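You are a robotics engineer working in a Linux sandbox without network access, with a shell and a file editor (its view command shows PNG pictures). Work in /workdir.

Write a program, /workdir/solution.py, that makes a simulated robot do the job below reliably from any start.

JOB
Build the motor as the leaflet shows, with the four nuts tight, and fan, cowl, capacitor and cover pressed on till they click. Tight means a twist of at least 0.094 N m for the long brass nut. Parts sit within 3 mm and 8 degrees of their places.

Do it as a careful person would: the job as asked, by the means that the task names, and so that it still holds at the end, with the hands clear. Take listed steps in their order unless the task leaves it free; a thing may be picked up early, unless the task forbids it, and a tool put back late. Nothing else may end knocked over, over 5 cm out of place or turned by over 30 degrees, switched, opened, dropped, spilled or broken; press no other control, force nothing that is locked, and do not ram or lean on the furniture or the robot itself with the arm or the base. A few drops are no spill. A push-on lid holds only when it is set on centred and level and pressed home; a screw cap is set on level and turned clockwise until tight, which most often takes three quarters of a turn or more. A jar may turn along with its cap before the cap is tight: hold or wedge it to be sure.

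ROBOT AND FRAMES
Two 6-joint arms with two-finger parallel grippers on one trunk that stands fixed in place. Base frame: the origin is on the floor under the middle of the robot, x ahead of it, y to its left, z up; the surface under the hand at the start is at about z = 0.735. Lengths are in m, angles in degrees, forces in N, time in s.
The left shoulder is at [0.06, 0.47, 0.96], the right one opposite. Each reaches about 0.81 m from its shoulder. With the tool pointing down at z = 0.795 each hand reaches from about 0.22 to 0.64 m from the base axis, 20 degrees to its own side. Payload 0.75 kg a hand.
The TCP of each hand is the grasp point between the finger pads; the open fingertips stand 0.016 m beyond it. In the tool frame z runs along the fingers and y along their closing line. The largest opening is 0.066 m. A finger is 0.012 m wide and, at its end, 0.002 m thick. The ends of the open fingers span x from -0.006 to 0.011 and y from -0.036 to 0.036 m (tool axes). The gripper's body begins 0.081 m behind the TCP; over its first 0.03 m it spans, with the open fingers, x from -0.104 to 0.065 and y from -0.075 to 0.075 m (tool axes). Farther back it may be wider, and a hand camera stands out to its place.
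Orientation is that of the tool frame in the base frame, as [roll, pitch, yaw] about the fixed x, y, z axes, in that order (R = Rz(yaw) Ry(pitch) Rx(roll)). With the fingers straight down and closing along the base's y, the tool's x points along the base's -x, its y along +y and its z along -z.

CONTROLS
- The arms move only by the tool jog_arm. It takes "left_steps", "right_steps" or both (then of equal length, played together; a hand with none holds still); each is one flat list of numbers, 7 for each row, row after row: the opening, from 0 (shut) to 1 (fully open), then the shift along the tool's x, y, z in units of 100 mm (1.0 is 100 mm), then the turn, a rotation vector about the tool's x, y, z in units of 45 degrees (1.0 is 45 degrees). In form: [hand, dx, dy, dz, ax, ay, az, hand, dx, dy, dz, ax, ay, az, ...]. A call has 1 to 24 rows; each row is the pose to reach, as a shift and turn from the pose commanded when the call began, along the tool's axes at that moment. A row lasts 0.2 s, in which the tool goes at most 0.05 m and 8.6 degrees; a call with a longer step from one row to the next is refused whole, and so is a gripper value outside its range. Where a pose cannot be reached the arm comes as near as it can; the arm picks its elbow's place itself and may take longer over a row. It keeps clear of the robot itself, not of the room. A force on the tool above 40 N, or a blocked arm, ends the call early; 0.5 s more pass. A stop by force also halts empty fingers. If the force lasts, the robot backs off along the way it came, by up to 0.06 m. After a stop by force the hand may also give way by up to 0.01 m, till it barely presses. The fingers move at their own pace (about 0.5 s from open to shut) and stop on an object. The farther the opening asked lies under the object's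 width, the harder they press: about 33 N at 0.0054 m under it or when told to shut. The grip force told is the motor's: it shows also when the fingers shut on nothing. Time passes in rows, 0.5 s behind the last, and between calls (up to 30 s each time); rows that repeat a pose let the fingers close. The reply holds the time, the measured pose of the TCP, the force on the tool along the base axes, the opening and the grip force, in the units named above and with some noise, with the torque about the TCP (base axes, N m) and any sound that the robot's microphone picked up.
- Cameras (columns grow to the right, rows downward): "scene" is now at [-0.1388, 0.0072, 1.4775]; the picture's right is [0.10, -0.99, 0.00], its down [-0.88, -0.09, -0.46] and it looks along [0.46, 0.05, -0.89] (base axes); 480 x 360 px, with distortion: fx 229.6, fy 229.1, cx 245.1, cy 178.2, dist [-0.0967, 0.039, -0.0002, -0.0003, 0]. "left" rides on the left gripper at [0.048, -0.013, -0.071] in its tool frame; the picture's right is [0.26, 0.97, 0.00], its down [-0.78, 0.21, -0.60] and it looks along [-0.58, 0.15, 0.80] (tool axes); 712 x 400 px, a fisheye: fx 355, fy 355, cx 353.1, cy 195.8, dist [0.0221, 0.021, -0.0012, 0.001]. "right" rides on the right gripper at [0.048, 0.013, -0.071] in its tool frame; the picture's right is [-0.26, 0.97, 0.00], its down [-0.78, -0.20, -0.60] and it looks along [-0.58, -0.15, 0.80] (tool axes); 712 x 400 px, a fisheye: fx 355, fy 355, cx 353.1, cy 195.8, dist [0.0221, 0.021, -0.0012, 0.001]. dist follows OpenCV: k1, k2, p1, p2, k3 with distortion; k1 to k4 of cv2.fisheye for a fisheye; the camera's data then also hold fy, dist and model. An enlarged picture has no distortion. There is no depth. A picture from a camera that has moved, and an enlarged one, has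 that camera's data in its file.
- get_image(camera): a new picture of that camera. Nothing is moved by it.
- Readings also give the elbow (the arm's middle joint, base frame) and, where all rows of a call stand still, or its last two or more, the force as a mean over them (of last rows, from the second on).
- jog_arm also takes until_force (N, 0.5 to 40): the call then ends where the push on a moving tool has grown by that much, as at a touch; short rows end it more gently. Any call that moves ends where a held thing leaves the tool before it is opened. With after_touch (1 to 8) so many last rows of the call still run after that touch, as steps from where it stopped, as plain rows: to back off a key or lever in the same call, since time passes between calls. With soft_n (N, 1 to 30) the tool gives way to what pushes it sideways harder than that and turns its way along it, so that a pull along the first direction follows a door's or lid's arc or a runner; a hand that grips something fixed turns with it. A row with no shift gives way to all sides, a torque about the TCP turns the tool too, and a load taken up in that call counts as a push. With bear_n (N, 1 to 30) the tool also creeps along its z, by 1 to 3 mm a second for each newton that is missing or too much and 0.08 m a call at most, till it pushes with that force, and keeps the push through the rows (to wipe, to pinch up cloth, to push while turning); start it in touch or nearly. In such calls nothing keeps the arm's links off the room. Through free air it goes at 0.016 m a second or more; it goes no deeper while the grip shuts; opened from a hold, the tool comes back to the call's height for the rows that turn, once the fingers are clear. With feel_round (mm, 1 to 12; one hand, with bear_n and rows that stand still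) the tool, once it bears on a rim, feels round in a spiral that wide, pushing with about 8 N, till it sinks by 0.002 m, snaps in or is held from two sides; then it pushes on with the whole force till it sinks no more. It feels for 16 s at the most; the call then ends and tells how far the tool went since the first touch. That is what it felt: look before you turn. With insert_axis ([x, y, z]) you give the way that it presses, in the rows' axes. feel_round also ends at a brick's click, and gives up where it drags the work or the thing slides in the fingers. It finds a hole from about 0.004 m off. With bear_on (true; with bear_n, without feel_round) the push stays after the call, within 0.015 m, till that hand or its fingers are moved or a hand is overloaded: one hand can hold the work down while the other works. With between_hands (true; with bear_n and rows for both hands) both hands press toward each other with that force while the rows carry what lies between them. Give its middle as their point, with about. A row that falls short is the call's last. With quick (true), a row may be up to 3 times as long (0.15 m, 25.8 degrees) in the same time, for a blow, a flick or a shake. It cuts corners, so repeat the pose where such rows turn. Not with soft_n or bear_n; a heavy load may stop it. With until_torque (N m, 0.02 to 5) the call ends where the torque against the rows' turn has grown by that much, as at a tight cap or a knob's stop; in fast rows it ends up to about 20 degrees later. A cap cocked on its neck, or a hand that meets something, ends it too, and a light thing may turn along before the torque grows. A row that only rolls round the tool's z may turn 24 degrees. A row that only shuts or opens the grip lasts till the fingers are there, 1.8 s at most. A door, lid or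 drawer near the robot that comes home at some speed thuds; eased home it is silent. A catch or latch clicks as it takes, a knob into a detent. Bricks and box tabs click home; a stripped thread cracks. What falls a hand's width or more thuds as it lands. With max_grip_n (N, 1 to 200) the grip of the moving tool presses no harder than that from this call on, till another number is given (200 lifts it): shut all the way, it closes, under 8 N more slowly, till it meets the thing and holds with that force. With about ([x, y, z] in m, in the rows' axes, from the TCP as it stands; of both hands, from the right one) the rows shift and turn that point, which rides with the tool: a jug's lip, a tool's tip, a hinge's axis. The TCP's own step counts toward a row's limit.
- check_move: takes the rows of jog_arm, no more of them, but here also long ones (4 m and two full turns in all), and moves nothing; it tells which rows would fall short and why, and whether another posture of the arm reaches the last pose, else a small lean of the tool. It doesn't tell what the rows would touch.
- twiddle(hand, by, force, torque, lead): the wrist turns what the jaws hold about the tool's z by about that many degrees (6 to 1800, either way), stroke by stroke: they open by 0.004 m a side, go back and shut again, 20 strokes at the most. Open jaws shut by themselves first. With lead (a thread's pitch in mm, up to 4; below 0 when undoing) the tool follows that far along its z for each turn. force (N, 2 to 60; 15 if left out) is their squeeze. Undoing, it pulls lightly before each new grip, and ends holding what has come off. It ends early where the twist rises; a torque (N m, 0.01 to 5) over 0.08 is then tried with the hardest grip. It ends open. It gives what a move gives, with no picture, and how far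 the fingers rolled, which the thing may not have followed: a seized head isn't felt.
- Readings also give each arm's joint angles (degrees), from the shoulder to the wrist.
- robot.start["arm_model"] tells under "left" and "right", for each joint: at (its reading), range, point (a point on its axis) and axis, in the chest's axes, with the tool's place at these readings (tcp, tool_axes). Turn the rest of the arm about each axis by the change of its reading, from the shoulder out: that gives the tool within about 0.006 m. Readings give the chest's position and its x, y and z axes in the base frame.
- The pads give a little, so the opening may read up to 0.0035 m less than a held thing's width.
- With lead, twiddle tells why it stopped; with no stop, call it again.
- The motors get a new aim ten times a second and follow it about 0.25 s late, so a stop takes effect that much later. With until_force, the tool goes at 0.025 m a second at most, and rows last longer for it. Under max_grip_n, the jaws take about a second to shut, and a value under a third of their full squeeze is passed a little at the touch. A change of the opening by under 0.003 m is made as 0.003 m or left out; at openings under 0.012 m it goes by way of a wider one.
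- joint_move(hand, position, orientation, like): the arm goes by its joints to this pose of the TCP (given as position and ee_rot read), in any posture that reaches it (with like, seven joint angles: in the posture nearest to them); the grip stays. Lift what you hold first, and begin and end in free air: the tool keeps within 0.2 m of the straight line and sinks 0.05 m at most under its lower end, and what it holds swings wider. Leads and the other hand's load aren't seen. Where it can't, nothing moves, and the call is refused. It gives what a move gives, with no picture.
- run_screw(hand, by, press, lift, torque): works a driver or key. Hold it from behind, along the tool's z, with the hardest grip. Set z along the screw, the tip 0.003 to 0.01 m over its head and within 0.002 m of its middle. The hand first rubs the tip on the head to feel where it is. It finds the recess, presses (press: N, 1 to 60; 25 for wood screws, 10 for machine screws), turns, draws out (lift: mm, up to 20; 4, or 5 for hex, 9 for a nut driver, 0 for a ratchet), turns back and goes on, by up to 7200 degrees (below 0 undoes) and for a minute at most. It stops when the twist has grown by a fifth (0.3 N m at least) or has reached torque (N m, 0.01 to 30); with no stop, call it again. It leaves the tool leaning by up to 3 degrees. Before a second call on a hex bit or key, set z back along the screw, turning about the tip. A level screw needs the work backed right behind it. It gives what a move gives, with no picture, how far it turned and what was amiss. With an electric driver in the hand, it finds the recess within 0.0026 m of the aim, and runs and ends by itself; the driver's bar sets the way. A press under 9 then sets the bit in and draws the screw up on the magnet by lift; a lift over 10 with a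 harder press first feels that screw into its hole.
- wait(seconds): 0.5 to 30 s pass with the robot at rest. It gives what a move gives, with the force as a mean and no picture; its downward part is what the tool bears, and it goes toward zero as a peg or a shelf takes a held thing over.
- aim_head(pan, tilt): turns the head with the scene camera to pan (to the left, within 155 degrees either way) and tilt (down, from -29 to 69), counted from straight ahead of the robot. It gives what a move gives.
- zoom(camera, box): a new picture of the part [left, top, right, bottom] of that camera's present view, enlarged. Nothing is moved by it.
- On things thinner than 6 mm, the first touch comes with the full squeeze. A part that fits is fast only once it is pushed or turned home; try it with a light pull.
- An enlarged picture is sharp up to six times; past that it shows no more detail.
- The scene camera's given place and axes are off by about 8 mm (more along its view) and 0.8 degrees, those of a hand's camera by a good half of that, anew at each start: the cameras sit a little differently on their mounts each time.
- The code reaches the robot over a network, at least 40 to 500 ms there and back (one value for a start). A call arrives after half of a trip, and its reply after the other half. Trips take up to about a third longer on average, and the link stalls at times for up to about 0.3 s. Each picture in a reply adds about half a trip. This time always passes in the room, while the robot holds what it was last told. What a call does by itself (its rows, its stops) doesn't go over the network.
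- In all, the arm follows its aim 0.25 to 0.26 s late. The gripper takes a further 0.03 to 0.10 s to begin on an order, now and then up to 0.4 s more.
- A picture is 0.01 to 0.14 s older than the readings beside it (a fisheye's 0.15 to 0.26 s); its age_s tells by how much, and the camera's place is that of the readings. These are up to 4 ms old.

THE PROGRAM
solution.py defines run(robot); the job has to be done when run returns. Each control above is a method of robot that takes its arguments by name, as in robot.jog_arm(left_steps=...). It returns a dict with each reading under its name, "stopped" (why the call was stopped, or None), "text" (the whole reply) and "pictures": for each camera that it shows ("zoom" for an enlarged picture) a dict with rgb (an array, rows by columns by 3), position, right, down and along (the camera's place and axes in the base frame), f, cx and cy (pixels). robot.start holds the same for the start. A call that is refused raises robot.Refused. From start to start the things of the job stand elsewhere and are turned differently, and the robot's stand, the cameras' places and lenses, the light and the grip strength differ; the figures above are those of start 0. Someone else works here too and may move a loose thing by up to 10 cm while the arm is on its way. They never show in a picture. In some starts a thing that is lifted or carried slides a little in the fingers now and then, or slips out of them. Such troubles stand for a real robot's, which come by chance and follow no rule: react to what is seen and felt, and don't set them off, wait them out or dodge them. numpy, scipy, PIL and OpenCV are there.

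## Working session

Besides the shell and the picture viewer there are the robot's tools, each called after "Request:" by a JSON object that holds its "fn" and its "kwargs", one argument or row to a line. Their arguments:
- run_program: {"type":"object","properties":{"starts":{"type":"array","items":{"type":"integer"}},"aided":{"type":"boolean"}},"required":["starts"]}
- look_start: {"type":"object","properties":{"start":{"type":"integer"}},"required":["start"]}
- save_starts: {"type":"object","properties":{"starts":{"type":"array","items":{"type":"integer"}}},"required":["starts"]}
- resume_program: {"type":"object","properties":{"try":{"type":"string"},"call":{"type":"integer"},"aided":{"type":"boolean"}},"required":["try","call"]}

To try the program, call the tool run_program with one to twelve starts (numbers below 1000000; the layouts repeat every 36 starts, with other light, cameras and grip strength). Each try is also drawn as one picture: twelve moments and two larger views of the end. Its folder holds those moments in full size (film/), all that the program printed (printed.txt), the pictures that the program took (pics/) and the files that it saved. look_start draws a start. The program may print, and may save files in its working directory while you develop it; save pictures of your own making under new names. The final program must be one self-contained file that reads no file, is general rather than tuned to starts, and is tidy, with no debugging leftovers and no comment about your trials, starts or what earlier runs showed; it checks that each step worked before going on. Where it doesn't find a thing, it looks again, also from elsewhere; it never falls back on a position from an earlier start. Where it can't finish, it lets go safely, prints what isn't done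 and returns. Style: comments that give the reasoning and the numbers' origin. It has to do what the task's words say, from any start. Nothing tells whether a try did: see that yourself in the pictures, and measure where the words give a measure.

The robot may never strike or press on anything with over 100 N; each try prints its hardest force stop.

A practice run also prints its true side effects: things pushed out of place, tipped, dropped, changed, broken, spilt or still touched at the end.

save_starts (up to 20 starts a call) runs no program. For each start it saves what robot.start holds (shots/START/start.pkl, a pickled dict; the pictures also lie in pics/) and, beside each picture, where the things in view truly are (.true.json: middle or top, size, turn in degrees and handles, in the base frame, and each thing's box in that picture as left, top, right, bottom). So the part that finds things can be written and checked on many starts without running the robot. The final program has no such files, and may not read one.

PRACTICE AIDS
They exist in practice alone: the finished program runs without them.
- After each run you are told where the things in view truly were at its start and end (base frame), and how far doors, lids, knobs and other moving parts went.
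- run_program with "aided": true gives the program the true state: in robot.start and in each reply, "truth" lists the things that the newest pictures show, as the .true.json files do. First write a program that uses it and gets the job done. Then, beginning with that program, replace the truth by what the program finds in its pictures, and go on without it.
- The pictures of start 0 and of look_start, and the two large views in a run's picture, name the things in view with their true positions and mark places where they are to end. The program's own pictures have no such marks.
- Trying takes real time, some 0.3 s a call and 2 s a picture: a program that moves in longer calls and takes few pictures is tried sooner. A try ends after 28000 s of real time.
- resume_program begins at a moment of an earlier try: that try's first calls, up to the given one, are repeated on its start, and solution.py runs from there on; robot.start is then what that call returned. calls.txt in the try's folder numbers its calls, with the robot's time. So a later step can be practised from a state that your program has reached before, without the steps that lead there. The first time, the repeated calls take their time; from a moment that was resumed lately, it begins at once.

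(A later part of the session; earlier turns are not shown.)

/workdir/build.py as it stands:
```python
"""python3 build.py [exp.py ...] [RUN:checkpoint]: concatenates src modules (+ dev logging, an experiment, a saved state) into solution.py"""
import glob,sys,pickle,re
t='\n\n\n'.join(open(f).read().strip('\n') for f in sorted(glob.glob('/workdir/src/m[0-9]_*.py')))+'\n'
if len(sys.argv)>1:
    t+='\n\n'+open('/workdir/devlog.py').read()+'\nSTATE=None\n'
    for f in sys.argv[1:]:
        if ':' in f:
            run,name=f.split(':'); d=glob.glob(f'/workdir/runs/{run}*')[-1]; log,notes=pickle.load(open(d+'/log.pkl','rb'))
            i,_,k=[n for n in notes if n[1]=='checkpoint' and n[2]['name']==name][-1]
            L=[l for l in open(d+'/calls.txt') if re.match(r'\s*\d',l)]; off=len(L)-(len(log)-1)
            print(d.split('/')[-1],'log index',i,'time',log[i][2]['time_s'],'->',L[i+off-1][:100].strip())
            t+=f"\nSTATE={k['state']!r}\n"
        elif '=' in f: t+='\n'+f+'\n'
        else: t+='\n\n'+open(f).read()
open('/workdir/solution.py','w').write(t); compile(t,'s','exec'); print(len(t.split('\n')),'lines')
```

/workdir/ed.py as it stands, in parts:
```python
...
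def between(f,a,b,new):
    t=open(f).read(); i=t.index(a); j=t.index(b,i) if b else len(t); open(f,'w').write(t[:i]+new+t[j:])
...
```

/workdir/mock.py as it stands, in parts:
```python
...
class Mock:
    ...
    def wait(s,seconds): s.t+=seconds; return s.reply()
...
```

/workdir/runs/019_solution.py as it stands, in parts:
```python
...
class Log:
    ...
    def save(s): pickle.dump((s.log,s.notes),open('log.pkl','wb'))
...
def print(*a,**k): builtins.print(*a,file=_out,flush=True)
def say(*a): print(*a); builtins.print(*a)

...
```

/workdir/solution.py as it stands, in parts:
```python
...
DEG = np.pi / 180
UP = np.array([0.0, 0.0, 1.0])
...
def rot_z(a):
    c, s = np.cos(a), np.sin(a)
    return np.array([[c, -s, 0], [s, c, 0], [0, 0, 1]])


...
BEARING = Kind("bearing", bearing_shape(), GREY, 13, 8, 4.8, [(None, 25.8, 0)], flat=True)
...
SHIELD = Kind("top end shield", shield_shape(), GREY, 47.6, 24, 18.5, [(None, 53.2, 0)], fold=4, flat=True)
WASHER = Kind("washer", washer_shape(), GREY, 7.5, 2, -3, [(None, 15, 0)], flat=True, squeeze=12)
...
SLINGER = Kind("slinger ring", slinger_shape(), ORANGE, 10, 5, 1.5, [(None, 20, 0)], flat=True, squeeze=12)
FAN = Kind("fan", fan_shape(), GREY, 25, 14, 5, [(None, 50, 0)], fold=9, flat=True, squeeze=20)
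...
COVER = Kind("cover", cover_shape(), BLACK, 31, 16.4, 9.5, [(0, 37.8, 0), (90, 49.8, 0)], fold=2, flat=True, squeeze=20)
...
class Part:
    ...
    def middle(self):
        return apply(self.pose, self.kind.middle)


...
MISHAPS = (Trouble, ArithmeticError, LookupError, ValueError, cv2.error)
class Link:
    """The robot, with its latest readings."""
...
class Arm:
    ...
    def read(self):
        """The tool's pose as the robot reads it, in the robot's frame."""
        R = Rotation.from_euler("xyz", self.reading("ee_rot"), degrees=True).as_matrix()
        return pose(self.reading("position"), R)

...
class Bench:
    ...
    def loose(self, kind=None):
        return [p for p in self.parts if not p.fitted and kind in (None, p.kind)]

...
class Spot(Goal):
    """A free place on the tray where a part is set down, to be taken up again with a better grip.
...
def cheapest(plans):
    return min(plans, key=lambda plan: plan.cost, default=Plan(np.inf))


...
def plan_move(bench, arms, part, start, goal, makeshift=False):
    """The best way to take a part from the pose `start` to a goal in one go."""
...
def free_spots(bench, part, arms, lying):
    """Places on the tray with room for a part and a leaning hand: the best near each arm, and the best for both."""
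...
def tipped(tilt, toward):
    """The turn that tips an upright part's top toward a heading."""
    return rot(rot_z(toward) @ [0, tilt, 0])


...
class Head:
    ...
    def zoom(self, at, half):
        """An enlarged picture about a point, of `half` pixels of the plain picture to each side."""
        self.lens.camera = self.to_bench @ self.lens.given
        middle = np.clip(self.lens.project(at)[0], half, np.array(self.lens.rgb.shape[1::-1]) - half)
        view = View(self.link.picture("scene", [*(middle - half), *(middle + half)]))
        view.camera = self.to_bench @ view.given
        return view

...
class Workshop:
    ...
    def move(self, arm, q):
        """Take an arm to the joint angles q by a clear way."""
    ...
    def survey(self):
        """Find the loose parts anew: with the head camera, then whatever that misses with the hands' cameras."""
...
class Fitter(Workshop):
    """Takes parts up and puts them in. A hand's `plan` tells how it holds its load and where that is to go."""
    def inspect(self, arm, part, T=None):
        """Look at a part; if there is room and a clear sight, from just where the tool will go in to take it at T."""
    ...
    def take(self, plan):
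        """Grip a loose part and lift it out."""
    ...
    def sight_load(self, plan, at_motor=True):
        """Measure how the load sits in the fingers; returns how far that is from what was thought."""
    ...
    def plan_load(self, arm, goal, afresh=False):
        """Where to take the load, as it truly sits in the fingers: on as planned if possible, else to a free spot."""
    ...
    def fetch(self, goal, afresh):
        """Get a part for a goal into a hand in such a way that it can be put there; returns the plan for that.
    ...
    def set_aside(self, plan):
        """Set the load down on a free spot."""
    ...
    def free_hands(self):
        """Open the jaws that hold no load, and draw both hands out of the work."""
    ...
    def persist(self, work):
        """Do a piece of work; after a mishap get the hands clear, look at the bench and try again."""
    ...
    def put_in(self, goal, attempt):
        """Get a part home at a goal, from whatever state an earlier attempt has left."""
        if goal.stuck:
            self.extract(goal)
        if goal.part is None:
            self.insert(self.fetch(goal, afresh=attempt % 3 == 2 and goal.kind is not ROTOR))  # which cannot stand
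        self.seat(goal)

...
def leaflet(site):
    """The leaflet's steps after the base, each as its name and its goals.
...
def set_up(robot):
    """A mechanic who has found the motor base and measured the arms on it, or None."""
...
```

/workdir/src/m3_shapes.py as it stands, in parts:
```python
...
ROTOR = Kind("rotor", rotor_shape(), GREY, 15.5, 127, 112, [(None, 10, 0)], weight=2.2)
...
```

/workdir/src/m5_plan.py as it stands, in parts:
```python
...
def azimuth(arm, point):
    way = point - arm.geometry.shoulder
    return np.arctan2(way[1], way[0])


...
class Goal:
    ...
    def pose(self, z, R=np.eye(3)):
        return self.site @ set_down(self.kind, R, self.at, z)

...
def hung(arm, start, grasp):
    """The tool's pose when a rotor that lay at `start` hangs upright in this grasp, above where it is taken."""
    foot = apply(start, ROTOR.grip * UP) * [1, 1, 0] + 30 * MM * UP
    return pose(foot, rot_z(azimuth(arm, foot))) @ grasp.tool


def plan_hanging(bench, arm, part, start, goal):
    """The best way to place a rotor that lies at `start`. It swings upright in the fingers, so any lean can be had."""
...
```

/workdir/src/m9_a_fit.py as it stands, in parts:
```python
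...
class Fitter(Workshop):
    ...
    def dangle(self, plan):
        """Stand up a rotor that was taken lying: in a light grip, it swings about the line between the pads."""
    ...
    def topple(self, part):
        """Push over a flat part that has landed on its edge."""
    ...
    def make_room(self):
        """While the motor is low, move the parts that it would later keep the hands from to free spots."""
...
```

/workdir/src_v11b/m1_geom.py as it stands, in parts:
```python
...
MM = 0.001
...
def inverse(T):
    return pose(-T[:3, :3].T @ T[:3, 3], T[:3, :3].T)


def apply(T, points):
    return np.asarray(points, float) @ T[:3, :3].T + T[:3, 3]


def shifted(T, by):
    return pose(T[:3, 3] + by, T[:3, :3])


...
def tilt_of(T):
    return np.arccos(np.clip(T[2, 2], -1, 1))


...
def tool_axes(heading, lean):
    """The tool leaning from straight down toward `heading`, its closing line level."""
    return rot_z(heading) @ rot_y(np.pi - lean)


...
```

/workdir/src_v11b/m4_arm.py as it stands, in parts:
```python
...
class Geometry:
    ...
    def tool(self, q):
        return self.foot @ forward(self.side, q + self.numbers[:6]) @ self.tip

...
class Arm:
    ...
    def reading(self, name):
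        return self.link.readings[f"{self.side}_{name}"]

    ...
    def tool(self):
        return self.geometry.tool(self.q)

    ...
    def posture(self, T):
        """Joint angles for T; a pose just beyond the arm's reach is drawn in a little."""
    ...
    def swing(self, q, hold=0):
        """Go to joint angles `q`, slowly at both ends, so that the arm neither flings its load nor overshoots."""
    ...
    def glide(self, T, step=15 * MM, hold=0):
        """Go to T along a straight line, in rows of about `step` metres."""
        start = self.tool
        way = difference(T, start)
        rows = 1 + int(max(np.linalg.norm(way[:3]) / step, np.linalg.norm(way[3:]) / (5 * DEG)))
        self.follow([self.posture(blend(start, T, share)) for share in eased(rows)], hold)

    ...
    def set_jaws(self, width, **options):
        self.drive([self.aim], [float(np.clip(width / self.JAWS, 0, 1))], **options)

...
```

```bash
cd /workdir && cat > tmp/e.py <<'E'
from ed import *
between(MA,'    def dangle(self, plan):','    def topple(self, part):','''    def dangle(self, plan):
        """Stand up a rotor that was taken lying: in a light grip, it swings about the line between the pads."""
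        arm, pad = plan.arm, plan.grasp.pad
        placing = plan_hanging(self.bench, arm, plan.part, plan.part.pose, plan.goal)
        end = hung(arm, shifted(plan.part.pose, plan.drag), placing.grasp)

        def raised(R):
            return pose(apply(end, placing.grasp.pad) - R @ pad, R)

        def hang(R):
            arm.set_jaws(0, max_grip_n=7)  # three times its weight
            arm.glide(raised(R), 6 * MM, hold=3)
            print("   hang", arm.width / MM, arm.reading("finger_force"), arm.reading("contact_force"), arm.reading("ft_torque")); self.peek(arm)  # DEV
            arm.set_jaws(0, max_grip_n=ROTOR.squeeze)

        # It is raised, turned to face the arm in a firm grip, and left to hang while the hand takes its lean.
        hang(arm.tool[:3, :3])
        arm.swing(arm.posture(raised(tool_axes(azimuth(arm, end[:3, 3]), np.pi - tilt_of(arm.tool)))))
        hang(end[:3, :3])
        plan.grasp, plan.R = placing.grasp, placing.R
        arm.held = shifted(inverse(plan.grasp.tool), pad - plan.grasp.pad)

    def peek(self, arm): pass  # DEV
''')
E
PYTHONPATH=. python3 tmp/e.py; python3 wrapl.py; cat tmp/s1.txt | cut -c1-200; sed -n '/^class Arm/,$p' src/m4_arm.py | sed -n '60,260p'
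```

```text
    def jump(self, q):
        """Go to joint angles by the robot's own move, after which the command is known exactly."""
        T = forward(self.side, q)
        angles = Rotation.from_matrix(T[:3, :3]).as_euler("xyz", degrees=True)
        self.link.call("joint_move", hand=self.side, position=T[:3, 3].tolist(), orientation=angles.tolist(),
                       like=list(self.reading("joint angles")))
        self.aim, self.in_step = q, True

    def drive(self, aims, openings=None, **options):
        """Command the joints through `aims`, in rows that keep under jog_arm's limits of 0.05 m and 8.6 degrees."""
        path, jaws = [self.aim], [self.opening]
        for aim, opening in zip(np.clip(aims, *self.RANGE), openings or [self.opening] * len(aims)):
            step = difference(forward(self.side, aim), forward(self.side, path[-1]))
            parts = 1 + int(max(np.linalg.norm(step[:3]) / 0.046, np.linalg.norm(step[3:]) / (8.4 * DEG)))
            path += list(np.linspace(path[-1], aim, parts + 1)[1:])
            jaws += [opening] * parts
        while len(path) > 1:
            back = inverse(forward(self.side, path[0]))
            steps = [difference(back @ forward(self.side, aim), np.eye(4)) for aim in path[1:25]]
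            rows = [float(x) for opening, step in zip(jaws[1:], steps)
                    for x in (opening, *step[:3] / 0.1, *step[3:] / (45 * DEG))]
            reply = self.link.call("jog_arm", **{self.side + "_steps": rows}, **options)
            stop = reply["stopped"]
            if not stop and "out of reach" in reply["text"]:
                self.in_step = False
                stop = "out of reach" if np.abs(self.q - path[len(steps)]).max() > 4 * DEG else None
            if stop:
                # The command is now the pose at the stop, from which the arm has sagged till friction held it.
                sag = self.sag(self.q)
                self.aim = self.q - sag + np.clip(sag, -self.PLAY, self.PLAY)
                self.way, self.in_step = np.zeros(6), False
                if "left the tool" not in stop:
                    raise Trouble(f"the {self.side} arm was stopped: {stop}")
                # This is also said of a part that only slid, or that settles after it was let go: the jaws will tell.
                row = min([int(number) for number in re.findall(r"row (\d+)", stop)] + [len(steps)])
                return self.drive(path[row:], jaws[row:], **options)
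            path, jaws = path[len(steps):], jaws[len(steps):]
            self.aim, self.opening = path[0], jaws[0]
            if self.load and self.width < 0.6 * self.gripped - 0.4 * MM:  # the jaws have closed on nothing
                self.lose_load()

    def lose_load(self):
        part, self.load = self.load, None
        part.pose = pose((self.tool @ self.held)[:3, 3] * [1, 1, 0])
        raise Trouble(f"the {part.kind.name} has slipped out of the fingers")

    def aims_for(self, path, before=None):
        """Commands that lead each joint by its play in the direction that it is to go."""
        aims, before = [], self.q if before is None else before
        for q in path:
            self.way = np.where(np.abs(q - before) > 0.008 * DEG, np.sign(q - before), self.way)
            aims.append(q - self.sag(q) + self.PLAY * self.way)
            before = q
        return aims

    def follow(self, path, hold=0):
        """Move along a list of joint angles."""
        aims = self.aims_for(path)
        self.drive(aims + aims[-1:] * hold)

    def posture(self, T):
        """Joint angles for T; a pose just beyond the arm's reach is drawn in a little."""
        inward = unit(self.geometry.shoulder - apply(T, [0, 0, -WRIST_TO_TCP]))
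        for nearer in np.arange(0, 13, 2) * MM:
            q = self.geometry.joints(shifted(T, nearer * inward))
            if q is not None and q[2] > 19 * DEG:
                return q
        raise Trouble(f"out of the {self.side} arm's reach")

    def swing(self, q, hold=0):
        """Go to joint angles `q`, slowly at both ends, so that the arm neither flings its load nor overshoots."""
        start = self.q
        poses = [forward(self.side, a) for a in np.linspace(start, q, 6)]
        steps = np.array([difference(a, b) for a, b in zip(poses[1:], poses)])
        rows = 2 + int(1.3 * max(np.linalg.norm(steps[:, :3], axis=1).sum() / 0.046,
                                 np.linalg.norm(steps[:, 3:], axis=1).sum() / (8.2 * DEG)))
        self.follow([start + (q - start) * share for share in eased(rows)], hold)

    def glide(self, T, step=15 * MM, hold=0):
        """Go to T along a straight line, in rows of about `step` metres."""
        start = self.tool
        way = difference(T, start)
        rows = 1 + int(max(np.linalg.norm(way[:3]) / step, np.linalg.norm(way[3:]) / (5 * DEG)))
        self.follow([self.posture(blend(start, T, share)) for share in eased(rows)], hold)

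    def run_along(self, T, way, stations):
        """Pass through T shifted by each of `stations` (mm) along `way`; the hand is meant to be at the first."""
        path = [self.posture(shifted(T, self.offset + station * MM * way)) for station in stations]
        # A joint that hardly moves gets little lead, or it would be pulled along.
        self.way = np.tanh((path[-1] - path[0]) / abs(stations[-1] - stations[0]) / (0.006 * DEG))
        self.drive([q - self.sag(q) + self.PLAY * self.way for q in path[1:]])

    def close_in(self, T, point, way=UP, within=0.6 * MM, depth_counts=0.0):
        """Bring `point` (tool frame) to where it is with the tool at T, coming from the direction `way`.

        Small corrections from rest drown in the joints' friction. So the hand comes on a slight slant that keeps
        every big joint going one way, learns its offset on the first half, and starts over if it ends too far off.
        """
        target = apply(T, point)
        aside = np.cross(UP, unit((target - self.geometry.shoulder) * [1, 1, 0]))
        across = unit(np.cross(aside, way))
        hither = 1 if (apply(self.tool, point) - target) @ aside > 0 else -1
        slants = [way + 0.11 * (aside * hither + k * across) for k in (0, 1, -1)]
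        end, starts = self.posture(T), [self.posture(shifted(T, 12 * MM * slant)) for slant in slants]
        slant = slants[np.argmax([min(2 * abs(q - end)[1], abs(q - end)[2], 0.9 * DEG) for q in starts])]
        self.offset = np.zeros(3)
        for attempt in range(4):
            self.glide(shifted(T, self.offset + 26 * MM * slant), 10 * MM)
            self.run_along(T, slant, (26, 22.5, 19.5, 17, 15, 14))
            first = apply(self.tool, point) - target - 14 * MM * slant
            if attempt == 0:
                self.offset -= 0.6 * first
            self.run_along(T, slant, (14, 11, 8.5, 6, 4, 2.3, 1, 0))
            miss = apply(self.tool, point) - target
            self.link.robot.note("close_in", first=first, miss=miss, axes=np.array([aside, across, way]), slant=slant, q=self.q, side=self.side, attempt=attempt, offset=self.offset.copy())  # DEV
            if miss @ way > 7 * MM:
                self.glide(shifted(T, 26 * MM * slant), 10 * MM)
                raise Trouble(f"something is in the {self.side} hand's way")
            if np.linalg.norm(miss - (1 - depth_counts) * (miss @ way) * way) < within * (1 + attempt / 3):
                return
            self.offset -= 0.5 * miss

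    def bear(self, point, force):
        """Command the joints so far past their angles that `point` (tool frame) presses down with `force` newtons."""
        q = self.q
        J, lever = jacobian(self.side, q), forward(self.side, q)[:3, :3] @ point
        torque = -force * (J[2] + np.cross(J[3:].T, lever)[:, 2])
        self.way = np.clip(torque / self.FIRMNESS / self.PLAY, -1, 1)
        aim = q - self.sag(q, 0) + torque / self.FIRMNESS + self.PLAY * self.way
        self.drive(list(np.linspace(self.aim, aim, 4)[1:]) + [aim])

    def set_jaws(self, width, **options):
        self.drive([self.aim], [float(np.clip(width / self.JAWS, 0, 1))], **options)

    def look(self, at=None, size=0.05):
        """A picture from the hand camera: all of it, or an enlarged square of `size` metres about a point."""
        box = None
        if at is not None:  # enlarged six times at most, as a picture stays sharp no farther
            lens, (height, width) = self.lens, self.lens.rgb.shape[:2]
            lens.camera = self.tool @ self.eye
            half = float(np.clip(size * lens.pixels_per_metre(at) / 2, width / 12, height / 2 - 1))
            middle = np.clip(lens.project(at)[0], half, [width - half, height - half])
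            box = [*(middle - half), *(middle + half)]
        view = View(self.link.picture(self.side, box))
        view.q = joints_for(self.side, view.given @ inverse(self.given_eye), np.inf)
        view.tool = self.geometry.tool(view.q)
        view.camera = view.tool @ self.eye
        view.blockers = [(hand_solids(self.width), view.tool)]
        return view

    def find_fingers(self):
        """Measure how the camera sits on the hand, by the fingers at two openings; returns whether they showed."""
        self.link.call("wait", seconds=0.5)
        items = []
        for width in (self.JAWS, 0.6 * self.JAWS):
            self.set_jaws(width)
            self.link.call("wait", seconds=0.5)
            view = View(self.link.picture(self.side, [180, 40, 530, 390]))
            view.camera = self.given_eye = inverse(self.read) @ view.given
            items.append((view, fingers(self.width)))
        self.set_jaws(self.JAWS)
        for view, _ in items:
            view.camera = self.given_eye
        guesses = [pose(self.given_eye[:3, 2] * depth * MM) for depth in range(-12, 13, 2)]
        T, _ = seek(*items[0], guesses, 12 * MM, 0.5 * MM, level=False)
        reaches = np.array([2, 1.5, 1, 0.6, 0.4, 0.4]) * MM
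        T, agree = fit(items, T, np.repeat([10 * MM, 0.4 * DEG], 3), reaches, np.eye(4))
        self.eye = inverse(T) @ self.given_eye
        return agree > 0.7


def eased(rows):
    """Shares of a way for each of so many rows: a slow start and a slow end."""
    t = np.arange(1, rows + 1) / rows
    return t - 0.3 * np.sin(2 * np.pi * t) / (2 * np.pi) - 0.25 * np.sin(4 * np.pi * t) / (4 * np.pi)
```

```bash
cd /workdir && cat > exp14.py <<'E'
class Stop(BaseException): pass
def main(robot):
    call=Link.call
    def capped(self,control,**k):
        if self.readings['time_s']>1150: raise Stop()
        return call(self,control,**k)
    Link.call=capped
    Link.report=lambda self,news: say(f"  t={self.readings['time_s']:.0f} {news}")
    h=int(round(robot.start['left_position'][0]*1e4))
    Fitter.peek=lambda self,arm: (robot.zoom(camera=arm.side,box=[150,0,560,400]),say('   hang: w %.1f f %.1f call %d'%(arm.width/MM,arm.reading('finger_force'),len(robot.log))))
    top=Fitter.topple
    def topple(self,part): say('   topple',part.kind.name,'t=%.0f call %d'%(self.link.readings['time_s'],len(robot.log))); top(self,part)
    Fitter.topple=topple
    dang=Fitter.dangle
    def dangle(self,plan):
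        dang(self,plan); d=self.sight_load(plan,False); say('   dangled: moved %.1f tilt %.1f'%(d/MM,tilt_of(plan.part.pose)/DEG))
    Fitter.dangle=dangle
    done=[]
    def now(): return 't=%.0f call %d'%(m.link.readings['time_s'],len(robot.log))
    def on_edge(kind):
        part=m.bench.loose(kind)[0]
        def plan(): return cheapest(plan_move(m.bench,m.arms,part,part.pose,Spot(kind,at,True,lambda T:0)) for at in free_spots(m.bench,part,m.arms,True))
        p=plan()
        if not p: return say('cannot stand',kind.name)
        m.inspect(p.arm,part); p=plan()
        if not p: return say('cannot stand',kind.name)
        m.take(p); m.set_aside(p); say('on edge:',kind.name,part.middle/MM,now()); m.bench.parts.remove(part); return True
    try:
        m=set_up(robot); steps=leaflet(m.bench.base); G={n:g for n,g in steps}
        m.persist(lambda attempt: attempt or m.survey())
        m.persist(lambda attempt: attempt>2 or m.make_room()); say('room',now())
        other=[FAN,COVER,SHIELD,SLINGER][h%4]
        try:
            pl=m.fetch(G['rotor'][0],False); arm=pl.arm; part=pl.part
            at=min(free_spots(m.bench,part,[arm],True),key=lambda a:np.linalg.norm(a-part.middle[:2]))
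            R=rot_z(azimuth(arm,np.r_[at,0])-azimuth(arm,part.middle))@part.pose[:3,:3]
            a=(h//4)%8*np.pi/4
            T=pose(np.r_[at,0]-rot_z(a)@[45*MM,0,0]+14*MM*UP,tipped(12*DEG,a)@R)@pl.grasp.tool
            m.move(arm,arm.posture(T)); arm.load=None; arm.set_jaws(arm.JAWS); robot.wait(seconds=1); arm.glide(shifted(arm.tool,40*MM*UP)); m.bench.parts.remove(part); say('rotor dropped',now())
            m.survey(); say('found',[(p.middle/MM,tilt_of(p.pose)/DEG) for p in m.bench.loose(ROTOR)],now())
            on_edge(BEARING); stood=on_edge(other)
        except MISHAPS as e: say('provoking:',e); stood=False; m.free_hands()
        m.survey(); say('seen',[(p.kind.name[:4],(p.middle/MM).round(),round(tilt_of(p.pose)/DEG)) for k in (ROTOR,BEARING,other) for p in m.bench.loose(k)],now())
        for name,goals in steps[:4]:
            print('=====',name,now())
            for goal in goals: m.persist(lambda attempt: m.put_in(goal,attempt))
            done.append('%s %.0f'%(name.split()[-1][:4],m.link.readings['time_s'])); robot.save()
        for g in [gs[0] for n,gs in steps if gs[0].kind is other and stood]+[G['washers'][0]]*2:
            print('=====',g.kind.name,now())
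            keep=m.bench.parts
            if g.kind is WASHER: m.bench.parts=[p for p in keep if p.kind is not WASHER or p is min(m.bench.loose(WASHER),key=lambda w:w.pose[2,3])]
            def work(attempt):
                pl=m.fetch(g,False); m.set_aside(m.plan_load(pl.arm,None,afresh=True))
            m.persist(work); done.append('%s %.0f'%(g.kind.name[:4],m.link.readings['time_s']))
    except Stop: say('time cap')
    finally: say(', '.join(done))
E
python3 build.py exp14.py && python3 -c "import ast;ast.parse(open('solution.py').read())"; cat tmp/s1.txt | cut -c1-200
```

```text
3080 lines
```

Request:
{"fn": "run_program", "kwargs": {
  "starts": [52,1,3,8,15,19]
}}

```text
start 52: the program ran to its end; ended at 667 s after 403 calls; force stops 0; side effects: none; picture: runs/026_start52/film.png
truly, at the start (base frame, m): wave spring middle [0.367, 0.11, 0.756], turned -90.0 degrees; small ball bearing middle [0.367, 0.17, 0.757], turned -90.0 degrees; small ball bearing middle [0.367, 0.23, 0.757], turned -90.0 degrees; small stator middle [0.326, 0.035, 0.783], turned -135.0 degrees; small rotor middle [0.489, 0.32, 0.81], turned -165.0 degrees; top end shield middle [0.465, 0.144, 0.759], turned -161.0 degrees; tie rod washer middle [0.362, -0.2, 0.756], turned -90.0 degrees; tie rod washer middle [0.362, -0.248, 0.756], turned -90.0 degrees; tie rod washer middle [0.362, -0.296, 0.756], turned -90.0 degrees; tie rod washer middle [0.362, -0.344, 0.756], turned -90.0 degrees; slinger ring middle [0.577, 0.23, 0.755], turned -90.0 degrees; long brass nut middle [0.641, -0.299, 0.756], turned 129.0 degrees; long brass nut middle [0.588, -0.19, 0.756], turned -42.0 degrees; long brass nut middle [0.606, -0.412, 0.756], turned -129.0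 degrees; long brass nut middle [0.439, -0.24, 0.756], turned 118.0 degrees; cooling fan middle [0.346, -0.079, 0.754], turned 105.0 degrees
truly, at the end (base frame, m): wave spring middle [0.492, -0.05, 0.79], turned 29.0 degrees; small ball bearing middle [0.493, -0.05, 0.794], turned 180.0 degrees; small ball bearing middle [0.367, 0.23, 0.757], turned -90.0 degrees; small stator middle [0.492, -0.049, 0.825], turned -90.0 degrees; small rotor middle [0.493, -0.049, 0.828], turned 77.0 degrees; top end shield middle [0.465, 0.144, 0.759], turned -161.0 degrees; tie rod washer middle [0.375, 0.035, 0.748], turned 96.0 degrees; tie rod washer middle [0.362, -0.248, 0.756], turned -90.0 degrees; tie rod washer middle [0.362, -0.296, 0.756], turned -90.0 degrees; tie rod washer middle [0.362, -0.344, 0.756], turned -90.0 degrees; slinger ring middle [0.577, 0.23, 0.755], turned -90.0 degrees; long brass nut middle [0.641, -0.299, 0.756], turned 129.0 degrees; long brass nut middle [0.439, -0.24, 0.756], turned 118.0 degrees; cooling fan middle [0.346, -0.079, 0.754], turned 105.0 degrees; fan cowl middle [0.426, -0.427, 0.763], turned -116.0 degrees; white capacitor middle [0.64, -0.164, 0.773], turned -17.0 degrees
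room t=135 call 90
provoking: min() iterable argument is empty
seen [('roto', array([-191.,  518.,  264.]), 46), ('bear', array([-125.,  220.,   10.]), 0), ('bear', array([-125.,  280.,   10.]), 0), ('top ', array([-27., 194.,  12.]), 0)] t=183 call 110
  t=199 something is in the left hand's way
  t=213 something is in the left hand's way
  t=548 the fingers missed the washer
  t=593 the fingers missed the washer
spri 299, bear 370, stat 424, roto 480, wash 531, wash 667
calls 404 real 1232 cpu 105

start 1: the program ran to its end; ended at 815 s after 484 calls; force stops 0; side effects: none; picture: runs/026_start1/film.png
truly, at the start (base frame, m): wave spring middle [0.367, 0.21, 0.756], turned -90.0 degrees; small ball bearing middle [0.367, 0.27, 0.757], turned -90.0 degrees; small ball bearing middle [0.367, 0.33, 0.757], turned -90.0 degrees; small stator middle [0.356, 0.138, 0.783], turned -14.0 degrees; small rotor middle [0.518, 0.307, 0.81], turned 17.0 degrees; top end shield middle [0.636, 0.225, 0.759], turned 136.0 degrees; tie rod washer middle [0.362, -0.1, 0.756], turned -90.0 degrees; tie rod washer middle [0.362, -0.148, 0.756], turned -90.0 degrees; tie rod washer middle [0.362, -0.196, 0.756], turned -90.0 degrees; tie rod washer middle [0.362, -0.244, 0.756], turned -90.0 degrees; slinger ring middle [0.577, 0.33, 0.755], turned -90.0 degrees; long brass nut middle [0.393, -0.215, 0.756], turned -38.0 degrees; long brass nut middle [0.637, -0.24, 0.756], turned 98.0 degrees; long brass nut middle [0.337, -0.322, 0.756], turned 6.0 degrees; cooling fan middle [0.479, -0.167, 0.754], turned -153.0 degrees; fan cowl middle [0.611, 0.107, 0.763], turned -105.0 degrees
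truly, at the end (base frame, m): wave spring middle [0.492, 0.05, 0.79], turned 23.0 degrees; small ball bearing middle [0.452, 0.407, 0.76], turned 89.0 degrees; small ball bearing middle [0.492, 0.049, 0.794], turned 121.0 degrees; small stator middle [0.492, 0.05, 0.825], turned -7.0 degrees; small rotor middle [0.492, 0.049, 0.828], turned 34.0 degrees; top end shield middle [0.636, 0.225, 0.759], turned 136.0 degrees; tie rod washer middle [0.351, 0.068, 0.748], turned -98.0 degrees; tie rod washer middle [0.362, -0.148, 0.756], turned -90.0 degrees; tie rod washer middle [0.362, -0.196, 0.756], turned -90.0 degrees; tie rod washer middle [0.362, -0.244, 0.756], turned -90.0 degrees; long brass nut middle [0.393, -0.215, 0.756], turned -38.0 degrees; long brass nut middle [0.59, 0.045, 0.756], turned -46.0 degrees; long brass nut middle [0.337, -0.322, 0.756], turned 6.0 degrees; cooling fan middle [0.37, -0.01, 0.754], turned 42.0 degrees; fan cowl middle [0.611, 0.107, 0.763], turned -105.0 degrees; white capacitor middle [0.615, -0.061, 0.773], turned 15.0 degrees
room t=93 call 67
rotor dropped t=144 call 82
found [(array([-22.47, 209.88,  14.92]), np.float64(90.42092224793143))] t=160 call 93
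on edge: bearing [-40.  360.   12.9] t=210 call 119
on edge: fan [ -20. -320.   25.] t=259 call 145
seen [('roto', array([-22., 210.,  15.]), 90), ('bear', array([-125.,  280.,   10.]), 0), ('bear', array([ -10., -316.,   13.]), 94), ('fan', array([ -20., -324.,   25.]), 90)] t=303 call 165
   hang: w 9.8 f 8.1 call 309
   hang: w 9.8 f 7.1 call 314
   dangled: moved 6.2 tilt 2.5
  t=565 the rotor has shifted in the fingers
  t=577 the rotor has shifted in the fingers
   topple fan t=618 call 366
  t=744 the washer has slipped out of the fingers
spri 356, bear 460, stat 514, roto 608, fan 676, wash 726, wash 815
calls 485 real 1533 cpu 173

start 3: the program ran to its end; ended at 849 s after 441 calls; force stops 0; side effects: none; picture: runs/026_start3/film.png
truly, at the start (base frame, m): wave spring middle [0.317, 0.26, 0.756], turned -90.0 degrees; small ball bearing middle [0.317, 0.32, 0.757], turned -90.0 degrees; small ball bearing middle [0.317, 0.38, 0.757], turned -90.0 degrees; small stator middle [0.593, 0.017, 0.783], turned -117.0 degrees; small rotor middle [0.387, 0.474, 0.81], turned -90.0 degrees; top end shield middle [0.576, 0.138, 0.759], turned 92.0 degrees; tie rod washer middle [0.312, -0.05, 0.756], turned -90.0 degrees; tie rod washer middle [0.312, -0.098, 0.756], turned -90.0 degrees; tie rod washer middle [0.312, -0.146, 0.756], turned -90.0 degrees; tie rod washer middle [0.312, -0.194, 0.756], turned -90.0 degrees; slinger ring middle [0.527, 0.38, 0.755], turned -90.0 degrees; long brass nut middle [0.386, -0.018, 0.756], turned -151.0 degrees; long brass nut middle [0.52, -0.017, 0.756], turned -61.0 degrees; long brass nut middle [0.259, -0.16, 0.744], turned 103.0 degrees; long brass nut middle [0.328, -0.015, 0.756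], turned -105.0 degrees; cooling fan middle [0.296, -0.278, 0.754], turned -138.0 degrees
truly, at the end (base frame, m): wave spring middle [0.441, 0.1, 0.79], turned 121.0 degrees; small ball bearing middle [0.471, 0.43, 0.751], turned -134.0 degrees; small ball bearing middle [0.442, 0.1, 0.794], turned -155.0 degrees; small stator middle [0.441, 0.1, 0.825], turned -58.0 degrees; small rotor middle [0.442, 0.1, 0.828], turned -101.0 degrees; top end shield middle [0.576, 0.138, 0.759], turned 92.0 degrees; tie rod washer middle [0.322, 0.061, 0.748], turned -127.0 degrees; tie rod washer middle [0.312, -0.098, 0.756], turned -90.0 degrees; tie rod washer middle [0.312, -0.146, 0.756], turned -90.0 degrees; tie rod washer middle [0.312, -0.194, 0.756], turned -90.0 degrees; slinger ring middle [0.454, 0.42, 0.754], turned 41.0 degrees; long brass nut middle [0.386, -0.018, 0.756], turned -151.0 degrees; long brass nut middle [0.52, -0.017, 0.756], turned -61.0 degrees; long brass nut middle [0.259, -0.16, 0.744], turned 103.0 degrees; long brass nut middle [0.328, -0.015, 0.756], turned -105.0 degrees; cooling fan middle [0.296, -0.278, 0.754], turned -138.0 degrees
room t=102 call 69
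rotor dropped t=153 call 84
found [(array([ -5.84, 202.29,  13.51]), np.float64(91.34457211897121))] t=237 call 111
on edge: bearing [ 40.  340.   12.9] t=284 call 134
provoking: the slinger ring has slipped out of the fingers
seen [('roto', array([ -4., 204.,  16.]), 90), ('bear', array([-125.,  280.,   10.]), 0), ('bear', array([ 29., 329.,   4.]), 0), ('slin', array([ 12., 320.,   8.]), 26)] t=379 call 181
  t=616 the rotor is not where it was
   hang: w 9.7 f 7.1 call 339
   hang: w 9.7 f 7.0 call 344
   dangled: moved 12.9 tilt 1.4
spri 446, bear 513, stat 604, roto 754, wash 808, wash 849
calls 442 real 1596 cpu 243

start 8: the program ran to its end; ended at 151 s after 94 calls; force stops 0; side effects: mo rotor is still touched; picture: runs/026_start8/film.png
truly, at the start (base frame, m): wave spring middle [0.317, 0.16, 0.756], turned -90.0 degrees; small ball bearing middle [0.317, 0.22, 0.757], turned -90.0 degrees; small ball bearing middle [0.317, 0.28, 0.757], turned -90.0 degrees; small stator middle [0.474, 0.2, 0.783], turned 100.0 degrees; small rotor middle [0.457, 0.305, 0.81], turned -155.0 degrees; top end shield middle [0.609, 0.213, 0.755], turned 168.0 degrees; tie rod washer middle [0.312, -0.15, 0.756], turned -90.0 degrees; tie rod washer middle [0.312, -0.198, 0.756], turned -90.0 degrees; tie rod washer middle [0.312, -0.246, 0.756], turned -90.0 degrees; tie rod washer middle [0.312, -0.294, 0.756], turned -90.0 degrees; slinger ring middle [0.527, 0.28, 0.755], turned -90.0 degrees; long brass nut middle [0.259, -0.336, 0.744], turned -105.0 degrees; long brass nut middle [0.437, -0.121, 0.756], turned 120.0 degrees; long brass nut middle [0.279, 0.003, 0.756], turned -96.0 degrees; long brass nut middle [0.45, -0.238, 0.756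], turned -164.0 degrees; cooling fan middle [0.582, 0.028, 0.754], turned 43.0 degrees
truly, at the end (base frame, m): wave spring middle [0.317, 0.16, 0.756], turned -90.0 degrees; small ball bearing middle [0.317, 0.22, 0.757], turned -90.0 degrees; small ball bearing middle [0.317, 0.28, 0.757], turned -90.0 degrees; small stator middle [0.474, 0.2, 0.783], turned 100.0 degrees; small rotor middle [0.442, -0.002, 0.821], turned 154.0 degrees; top end shield middle [0.609, 0.213, 0.755], turned 168.0 degrees; tie rod washer middle [0.312, -0.15, 0.756], turned -90.0 degrees; tie rod washer middle [0.312, -0.198, 0.756], turned -90.0 degrees; tie rod washer middle [0.312, -0.246, 0.756], turned -90.0 degrees; tie rod washer middle [0.312, -0.294, 0.756], turned -90.0 degrees; slinger ring middle [0.527, 0.28, 0.755], turned -90.0 degrees; long brass nut middle [0.259, -0.336, 0.744], turned -105.0 degrees; long brass nut middle [0.437, -0.121, 0.756], turned 120.0 degrees; long brass nut middle [0.279, 0.003, 0.756], turned -96.0 degrees; long brass nut middle [0.45, -0.238, 0.756], turned -164.0 degrees; cooling fan middle [0.582, 0.028, 0.754], turned 43.0 degrees
room t=87 call 67
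provoking: out of the left arm's reach
seen [('roto', array([-124.,  476.,  254.]), 24), ('bear', array([-125.,  220.,   10.]), 0), ('bear', array([-125.,  280.,   10.]), 0), ('fan', array([140.,  28.,   7.]), 0)] t=132 call 85

^^^^^^^^^^^^^^^^^^^^^^^^^^^^^^^^^^^^^
  File "solution.py", line 2461, in fetch
    self.set_aside(plan)
    ~~~~~~~~~~~~~~^^^^^^
  File "solution.py", line 2550, in set_aside
    plan.part.pose = spot.rest(plan.R)
                     ^^^^^^^^^
AttributeError: 'Goal' object has no attribute 'rest'

calls 95 real 406 cpu 72

start 15: the program ran to its end; ended at 614 s after 387 calls; force stops 0; side effects: none; picture: runs/026_start15/film.png
truly, at the start (base frame, m): wave spring middle [0.317, 0.06, 0.756], turned -90.0 degrees; small ball bearing middle [0.317, 0.12, 0.757], turned -90.0 degrees; small ball bearing middle [0.317, 0.18, 0.757], turned -90.0 degrees; small stator middle [0.393, 0.053, 0.783], turned -161.0 degrees; small rotor middle [0.329, 0.233, 0.81], turned -4.0 degrees; top end shield middle [0.572, 0.073, 0.759], turned -154.0 degrees; tie rod washer middle [0.312, -0.25, 0.756], turned -90.0 degrees; tie rod washer middle [0.312, -0.298, 0.756], turned -90.0 degrees; tie rod washer middle [0.312, -0.346, 0.756], turned -90.0 degrees; tie rod washer middle [0.312, -0.394, 0.756], turned -90.0 degrees; slinger ring middle [0.527, 0.18, 0.755], turned -90.0 degrees; long brass nut middle [0.275, -0.48, 0.756], turned 94.0 degrees; long brass nut middle [0.407, -0.277, 0.756], turned -52.0 degrees; long brass nut middle [0.606, -0.226, 0.744], turned -59.0 degrees; long brass nut middle [0.367, -0.478, 0.756], turned 147.0 degrees; cooling fan middle [0.319, -0.111, 0.754], turned -97.0 degrees
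truly, at the end (base frame, m): wave spring middle [0.443, -0.1, 0.79], turned -146.0 degrees; small ball bearing middle [0.317, 0.12, 0.757], turned -90.0 degrees; small ball bearing middle [0.443, -0.1, 0.794], turned 152.0 degrees; small stator middle [0.442, -0.1, 0.825], turned -131.0 degrees; small rotor middle [0.443, -0.1, 0.828], turned -34.0 degrees; top end shield middle [0.572, 0.073, 0.759], turned -154.0 degrees; tie rod washer middle [0.325, 0.002, 0.748], turned -52.0 degrees; tie rod washer middle [0.312, -0.298, 0.756], turned -90.0 degrees; tie rod washer middle [0.312, -0.346, 0.756], turned -90.0 degrees; tie rod washer middle [0.312, -0.394, 0.756], turned -90.0 degrees; slinger ring middle [0.527, 0.18, 0.755], turned -90.0 degrees; long brass nut middle [0.275, -0.48, 0.756], turned 94.0 degrees; long brass nut middle [0.407, -0.277, 0.756], turned -52.0 degrees; long brass nut middle [0.367, -0.478, 0.756], turned 147.0 degrees; cooling fan middle [0.319, -0.111, 0.754], turned -97.0 degrees; fan cowl middle [0.482, -0.348, 0.763], turned 51.0 degrees
room t=73 call 65
provoking: min() iterable argument is empty
seen [('roto', array([-138.,  570.,  261.]), 43), ('bear', array([-125.,  220.,   10.]), 0), ('bear', array([-125.,  280.,   10.]), 0), ('fan', array([-123.,  -11.,    7.]), 0)] t=126 call 85
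  t=198 the wave spring has shifted in the fingers
  t=354 the rotor is not where it was
   hang: w 9.7 f 7.3 call 280
   hang: w 9.7 f 7.3 call 285
   dangled: moved 10.4 tilt 2.4
  t=558 the fingers missed the washer
spri 221, bear 282, stat 343, roto 503, wash 544, wash 614
calls 388 real 1153 cpu 136

start 19: the program ran to its end; ended at 567 s after 369 calls; force stops 0; side effects: none; picture: runs/026_start19/film.png
truly, at the start (base frame, m): wave spring middle [0.317, 0.06, 0.756], turned -90.0 degrees; small ball bearing middle [0.317, 0.12, 0.757], turned -90.0 degrees; small ball bearing middle [0.317, 0.18, 0.757], turned -90.0 degrees; small stator middle [0.315, -0.081, 0.783], turned -118.0 degrees; small rotor middle [0.33, 0.226, 0.81], turned 64.0 degrees; top end shield middle [0.445, 0.065, 0.759], turned -76.0 degrees; tie rod washer middle [0.312, -0.25, 0.756], turned -90.0 degrees; tie rod washer middle [0.312, -0.298, 0.756], turned -90.0 degrees; tie rod washer middle [0.312, -0.346, 0.756], turned -90.0 degrees; tie rod washer middle [0.312, -0.394, 0.756], turned -90.0 degrees; slinger ring middle [0.527, 0.18, 0.755], turned -90.0 degrees; long brass nut middle [0.518, -0.068, 0.756], turned -112.0 degrees; long brass nut middle [0.36, 0.024, 0.756], turned 45.0 degrees; long brass nut middle [0.385, -0.268, 0.756], turned -73.0 degrees; long brass nut middle [0.361, -0.369, 0.756], turned 83.0 degrees; cooling fan middle [0.568, -0.438, 0.754], turned 80.0 degrees
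truly, at the end (base frame, m): wave spring middle [0.442, -0.1, 0.79], turned 24.0 degrees; small ball bearing middle [0.317, 0.12, 0.757], turned -90.0 degrees; small ball bearing middle [0.442, -0.1, 0.794], turned 152.0 degrees; small stator middle [0.442, -0.1, 0.825], turned -164.0 degrees; small rotor middle [0.442, -0.1, 0.828], turned -43.0 degrees; top end shield middle [0.445, 0.065, 0.759], turned -76.0 degrees; tie rod washer middle [0.324, -0.04, 0.748], turned -7.0 degrees; tie rod washer middle [0.312, -0.298, 0.756], turned -90.0 degrees; tie rod washer middle [0.312, -0.346, 0.756], turned -90.0 degrees; slinger ring middle [0.527, 0.18, 0.755], turned -90.0 degrees; long brass nut middle [0.36, 0.024, 0.756], turned 45.0 degrees; long brass nut middle [0.385, -0.268, 0.756], turned -73.0 degrees; long brass nut middle [0.361, -0.369, 0.756], turned 83.0 degrees; cooling fan middle [0.568, -0.438, 0.754], turned 80.0 degrees; fan cowl middle [0.594, -0.114, 0.763], turned -16.0 degrees; white capacitor middle [0.387, -0.445, 0.773], turned 138.0 degrees
room t=73 call 65
provoking: min() iterable argument is empty
seen [('roto', array([-140.,  574.,  264.]), 45), ('bear', array([-125.,  220.,   10.]), 0), ('bear', array([-125.,  280.,   10.]), 0), ('fan', array([ 127., -339.,    7.]), 0)] t=122 call 83
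  t=139 something is in the left hand's way
  t=150 something is in the left hand's way
  t=508 the fingers missed the washer
spri 246, bear 312, stat 368, roto 453, wash 494, wash 567
calls 370 real 1108 cpu 109
```

```bash
cd /workdir; cat tmp/s1.txt | cut -c1-200; for s in 52 15 19 1 3; do echo "--- $s"; sed -n '/===== washer/,$p' runs/026_start$s/out.txt | grep -E "grip|locate|missed|slipped|plan t|carry" | cut -c1-170; done
```

```text
== 0 16 [ 0.5  -0.05] sim 2473 s, calls 980, pics 274, cpu 150, arms apart 49 at 2288
  early t=72 cover right lean 35 head 45 cost 9.8 above -> spot [  20. -280.] lying False tilt 15
  plan t=2336 capacitor right lean 25 head 60 cost 5.0 -> spot [-120.   60.] lying False tilt 0
  carry capacitor right lean 25 head 60 cost 3.7 -> spot [-120.   60.] lying False tilt 0
--- 52
  plan t=480 washer right lean 30 head 45 cost 2.0
   locate [np.float64(0.91)] [ 0.11 -0.34 -0.26] [-0.1  -0.26 -0.  ] at [-129.89 -150.34    7.74] tilt 0.3
  plan t=494 washer right lean 30 head 45 cost 2.0
   grip [-1.23 -0.42  0.7 ] [-0.04  0.04  0.22] width 14.2 force 10.0
  carry washer right lean 30 head 45 cost 0.0
  plan t=531 washer right lean 30 head 45 cost 1.3
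   locate [np.float64(0.88)] [ 3.13  3.48 -0.15] [-0.3   0.08  0.  ] at [-116.87   83.48   -0.15] tilt 0.3
  plan t=535 washer right lean 30 head 45 cost 1.3
   grip [ 0.36 -0.68 -0.72] [-0.09 -0.01 -0.06] width 0.0 force 24.4
  t=548 the fingers missed the washer
  plan t=566 washer right lean 30 head 45 cost 1.2
   locate [np.float64(0.98)] [-0.19 -0.34 -0.02] [-0.11  0.08 -0.  ] at [-116.04   91.18   -0.08] tilt 0.6
  plan t=580 washer right lean 30 head 45 cost 1.2
   grip [ 1.22 -0.97 -0.7 ] [0.53 0.26 0.04] width 0.0 force 25.3
  t=593 the fingers missed the washer
  plan t=614 washer right lean 30 head 45 cost 1.1
   locate [np.float64(0.93)] [-0.01 -0.62 -0.11] [-0.17  0.1   0.  ] at [-94.24 108.54  -0.12] tilt 0.6
  plan t=630 washer right lean 30 head 45 cost 1.0
   grip [ 0.91 -0.77 -0.9 ] [0.16 0.1  0.37] width 13.2 force 9.6
  carry washer right lean 30 head 45 cost 0.0
--- 15
  plan t=503 washer right lean 10 head 45 cost 0.7
   locate [np.float64(0.86)] [ 0.21  0.1  -0.14] [0.13 0.08 0.  ] at [-129.79 -149.9     7.86] tilt 0.2
  plan t=514 washer right lean 10 head 45 cost 0.7
   grip [-1.38 -0.31  0.76] [ 0.19 -0.08  0.32] width 14.2 force 9.9
  carry washer right lean 10 head 45 cost 0.0
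  plan t=544 washer right lean 10 head 45 cost 0.1
   locate [np.float64(0.92)] [ 0.71  1.34 -0.13] [-0.11  0.08  0.  ] at [-119.29  101.34   -0.13] tilt 0.1
  plan t=546 washer right lean 10 head 45 cost 0.1
   grip [-0.55 -0.55 -1.44] [ 0.01 -0.14 -0.24] width 0.0 force 2.2
  t=558 the fingers missed the washer
  plan t=570 washer right lean 10 head 45 cost 0.1
   locate [np.float64(0.95)] [-0.08 -1.57 -0.17] [-0.15  0.04  0.  ] at [-119.37   99.77   -0.3 ] tilt 0.3
  plan t=582 washer right lean 10 head 45 cost 0.1
   grip [ 1.87  0.84 -0.49] [-0.22  0.58 -0.14] width 13.3 force 9.8
  carry washer right lean 10 head 45 cost 0.0
--- 19
  plan t=453 washer right lean 10 head 45 cost 0.6
   locate [np.float64(0.93)] [ 0.21 -0.03 -0.21] [0.02 0.16 0.  ] at [-129.79 -150.03    7.79] tilt 0.2
  plan t=464 washer right lean 10 head 45 cost 0.6
   grip [-2.15  0.34 -0.35] [-0.08 -0.25  0.15] width 14.2 force 9.8
  carry washer right lean 10 head 45 cost 0.0
  plan t=494 washer right lean 10 head 45 cost 0.1
   locate [np.float64(0.92)] [-0.21 -0.22 -0.17] [-0.12  0.08 -0.  ] at [-120.21   59.78   -0.17] tilt 0.1
  plan t=497 washer right lean 10 head 45 cost 0.1
   grip [ 0.01  0.11 -1.72] [ 0.14 -0.23 -0.04] width 0.0 force 18.3
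  t=508 the fingers missed the washer
  plan t=519 washer right lean 10 head 45 cost 0.1
   locate [np.float64(0.93)] [ 0.   -0.14 -0.06] [-0.08  0.03 -0.  ] at [-120.21   59.64   -0.23] tilt 0.2
  plan t=531 washer right lean 10 head 45 cost 0.1
   grip [ 1.1   0.52 -0.7 ] [-0.06  0.18 -0.32] width 13.5 force 9.8
  carry washer right lean 10 head 45 cost 0.0
--- 1
  plan t=676 washer left lean 35 head -38 cost 2.5
   locate [np.float64(0.73)] [-1.61  0.68 -0.03] [0.02 0.04 0.  ] at [-131.61 -149.32    7.97] tilt 0.1
  plan t=690 washer left lean 30 head -38 cost 2.3
   grip [-0.01 -0.38 -0.02] [ 0.13 -0.11  0.11] width 13.4 force 9.9
  carry washer left lean 30 head -38 cost 0.0
  plan t=726 washer left lean 20 head -38 cost 0.7
   locate [np.float64(0.89)] [ 1.63 -2.4  -0.11] [0.   0.11 0.  ] at [-138.37   17.6    -0.11] tilt 0.1
  plan t=730 washer left lean 20 head -38 cost 0.6
   grip [ 1.23 -0.75 -0.91] [-0.25  0.28  0.18] width 13.3 force 9.8
  t=744 the washer has slipped out of the fingers
  plan t=777 washer left lean 20 head -38 cost 0.6
   locate [np.float64(0.87)] [-0.27  0.42  0.08] [-0.07 -0.08  0.  ] at [-137.68   17.07   -0.05] tilt 0.9
  plan t=786 washer left lean 20 head -38 cost 0.6
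   grip [-1.18  2.45 -0.31] [ 0.21 -0.48  0.26] width 13.3 force 10.5
  carry washer left lean 20 head -38 cost 0.0
--- 3
  plan t=754 washer left lean 5 head -38 cost 0.4
   locate [np.float64(0.8)] [ 0.17 -0.25 -0.05] [ 0.04 -0.03 -0.  ] at [-129.83 -150.25    7.95] tilt 0.1
  plan t=766 washer left lean 5 head -38 cost 0.5
   grip [-1.77  0.8   0.1 ] [ 0.08 -0.19 -0.01] width 13.4 force 12.1
  carry washer left lean 5 head -37 cost 0.0
  plan t=808 washer left lean 0 head -38 cost 0.0
   locate [np.float64(0.88)] [-2.07  3.17  0.  ] [-0.07 -0.02 -0.  ] at [-122.07  -36.83    0.  ] tilt 0.1
  plan t=819 washer left lean 0 head -38 cost 0.0
   grip [ 1.1  -0.39  0.06] [-0.03  0.13  0.06] width 13.4 force 12.4
  carry washer left lean 0 head -38 cost 0.0
```

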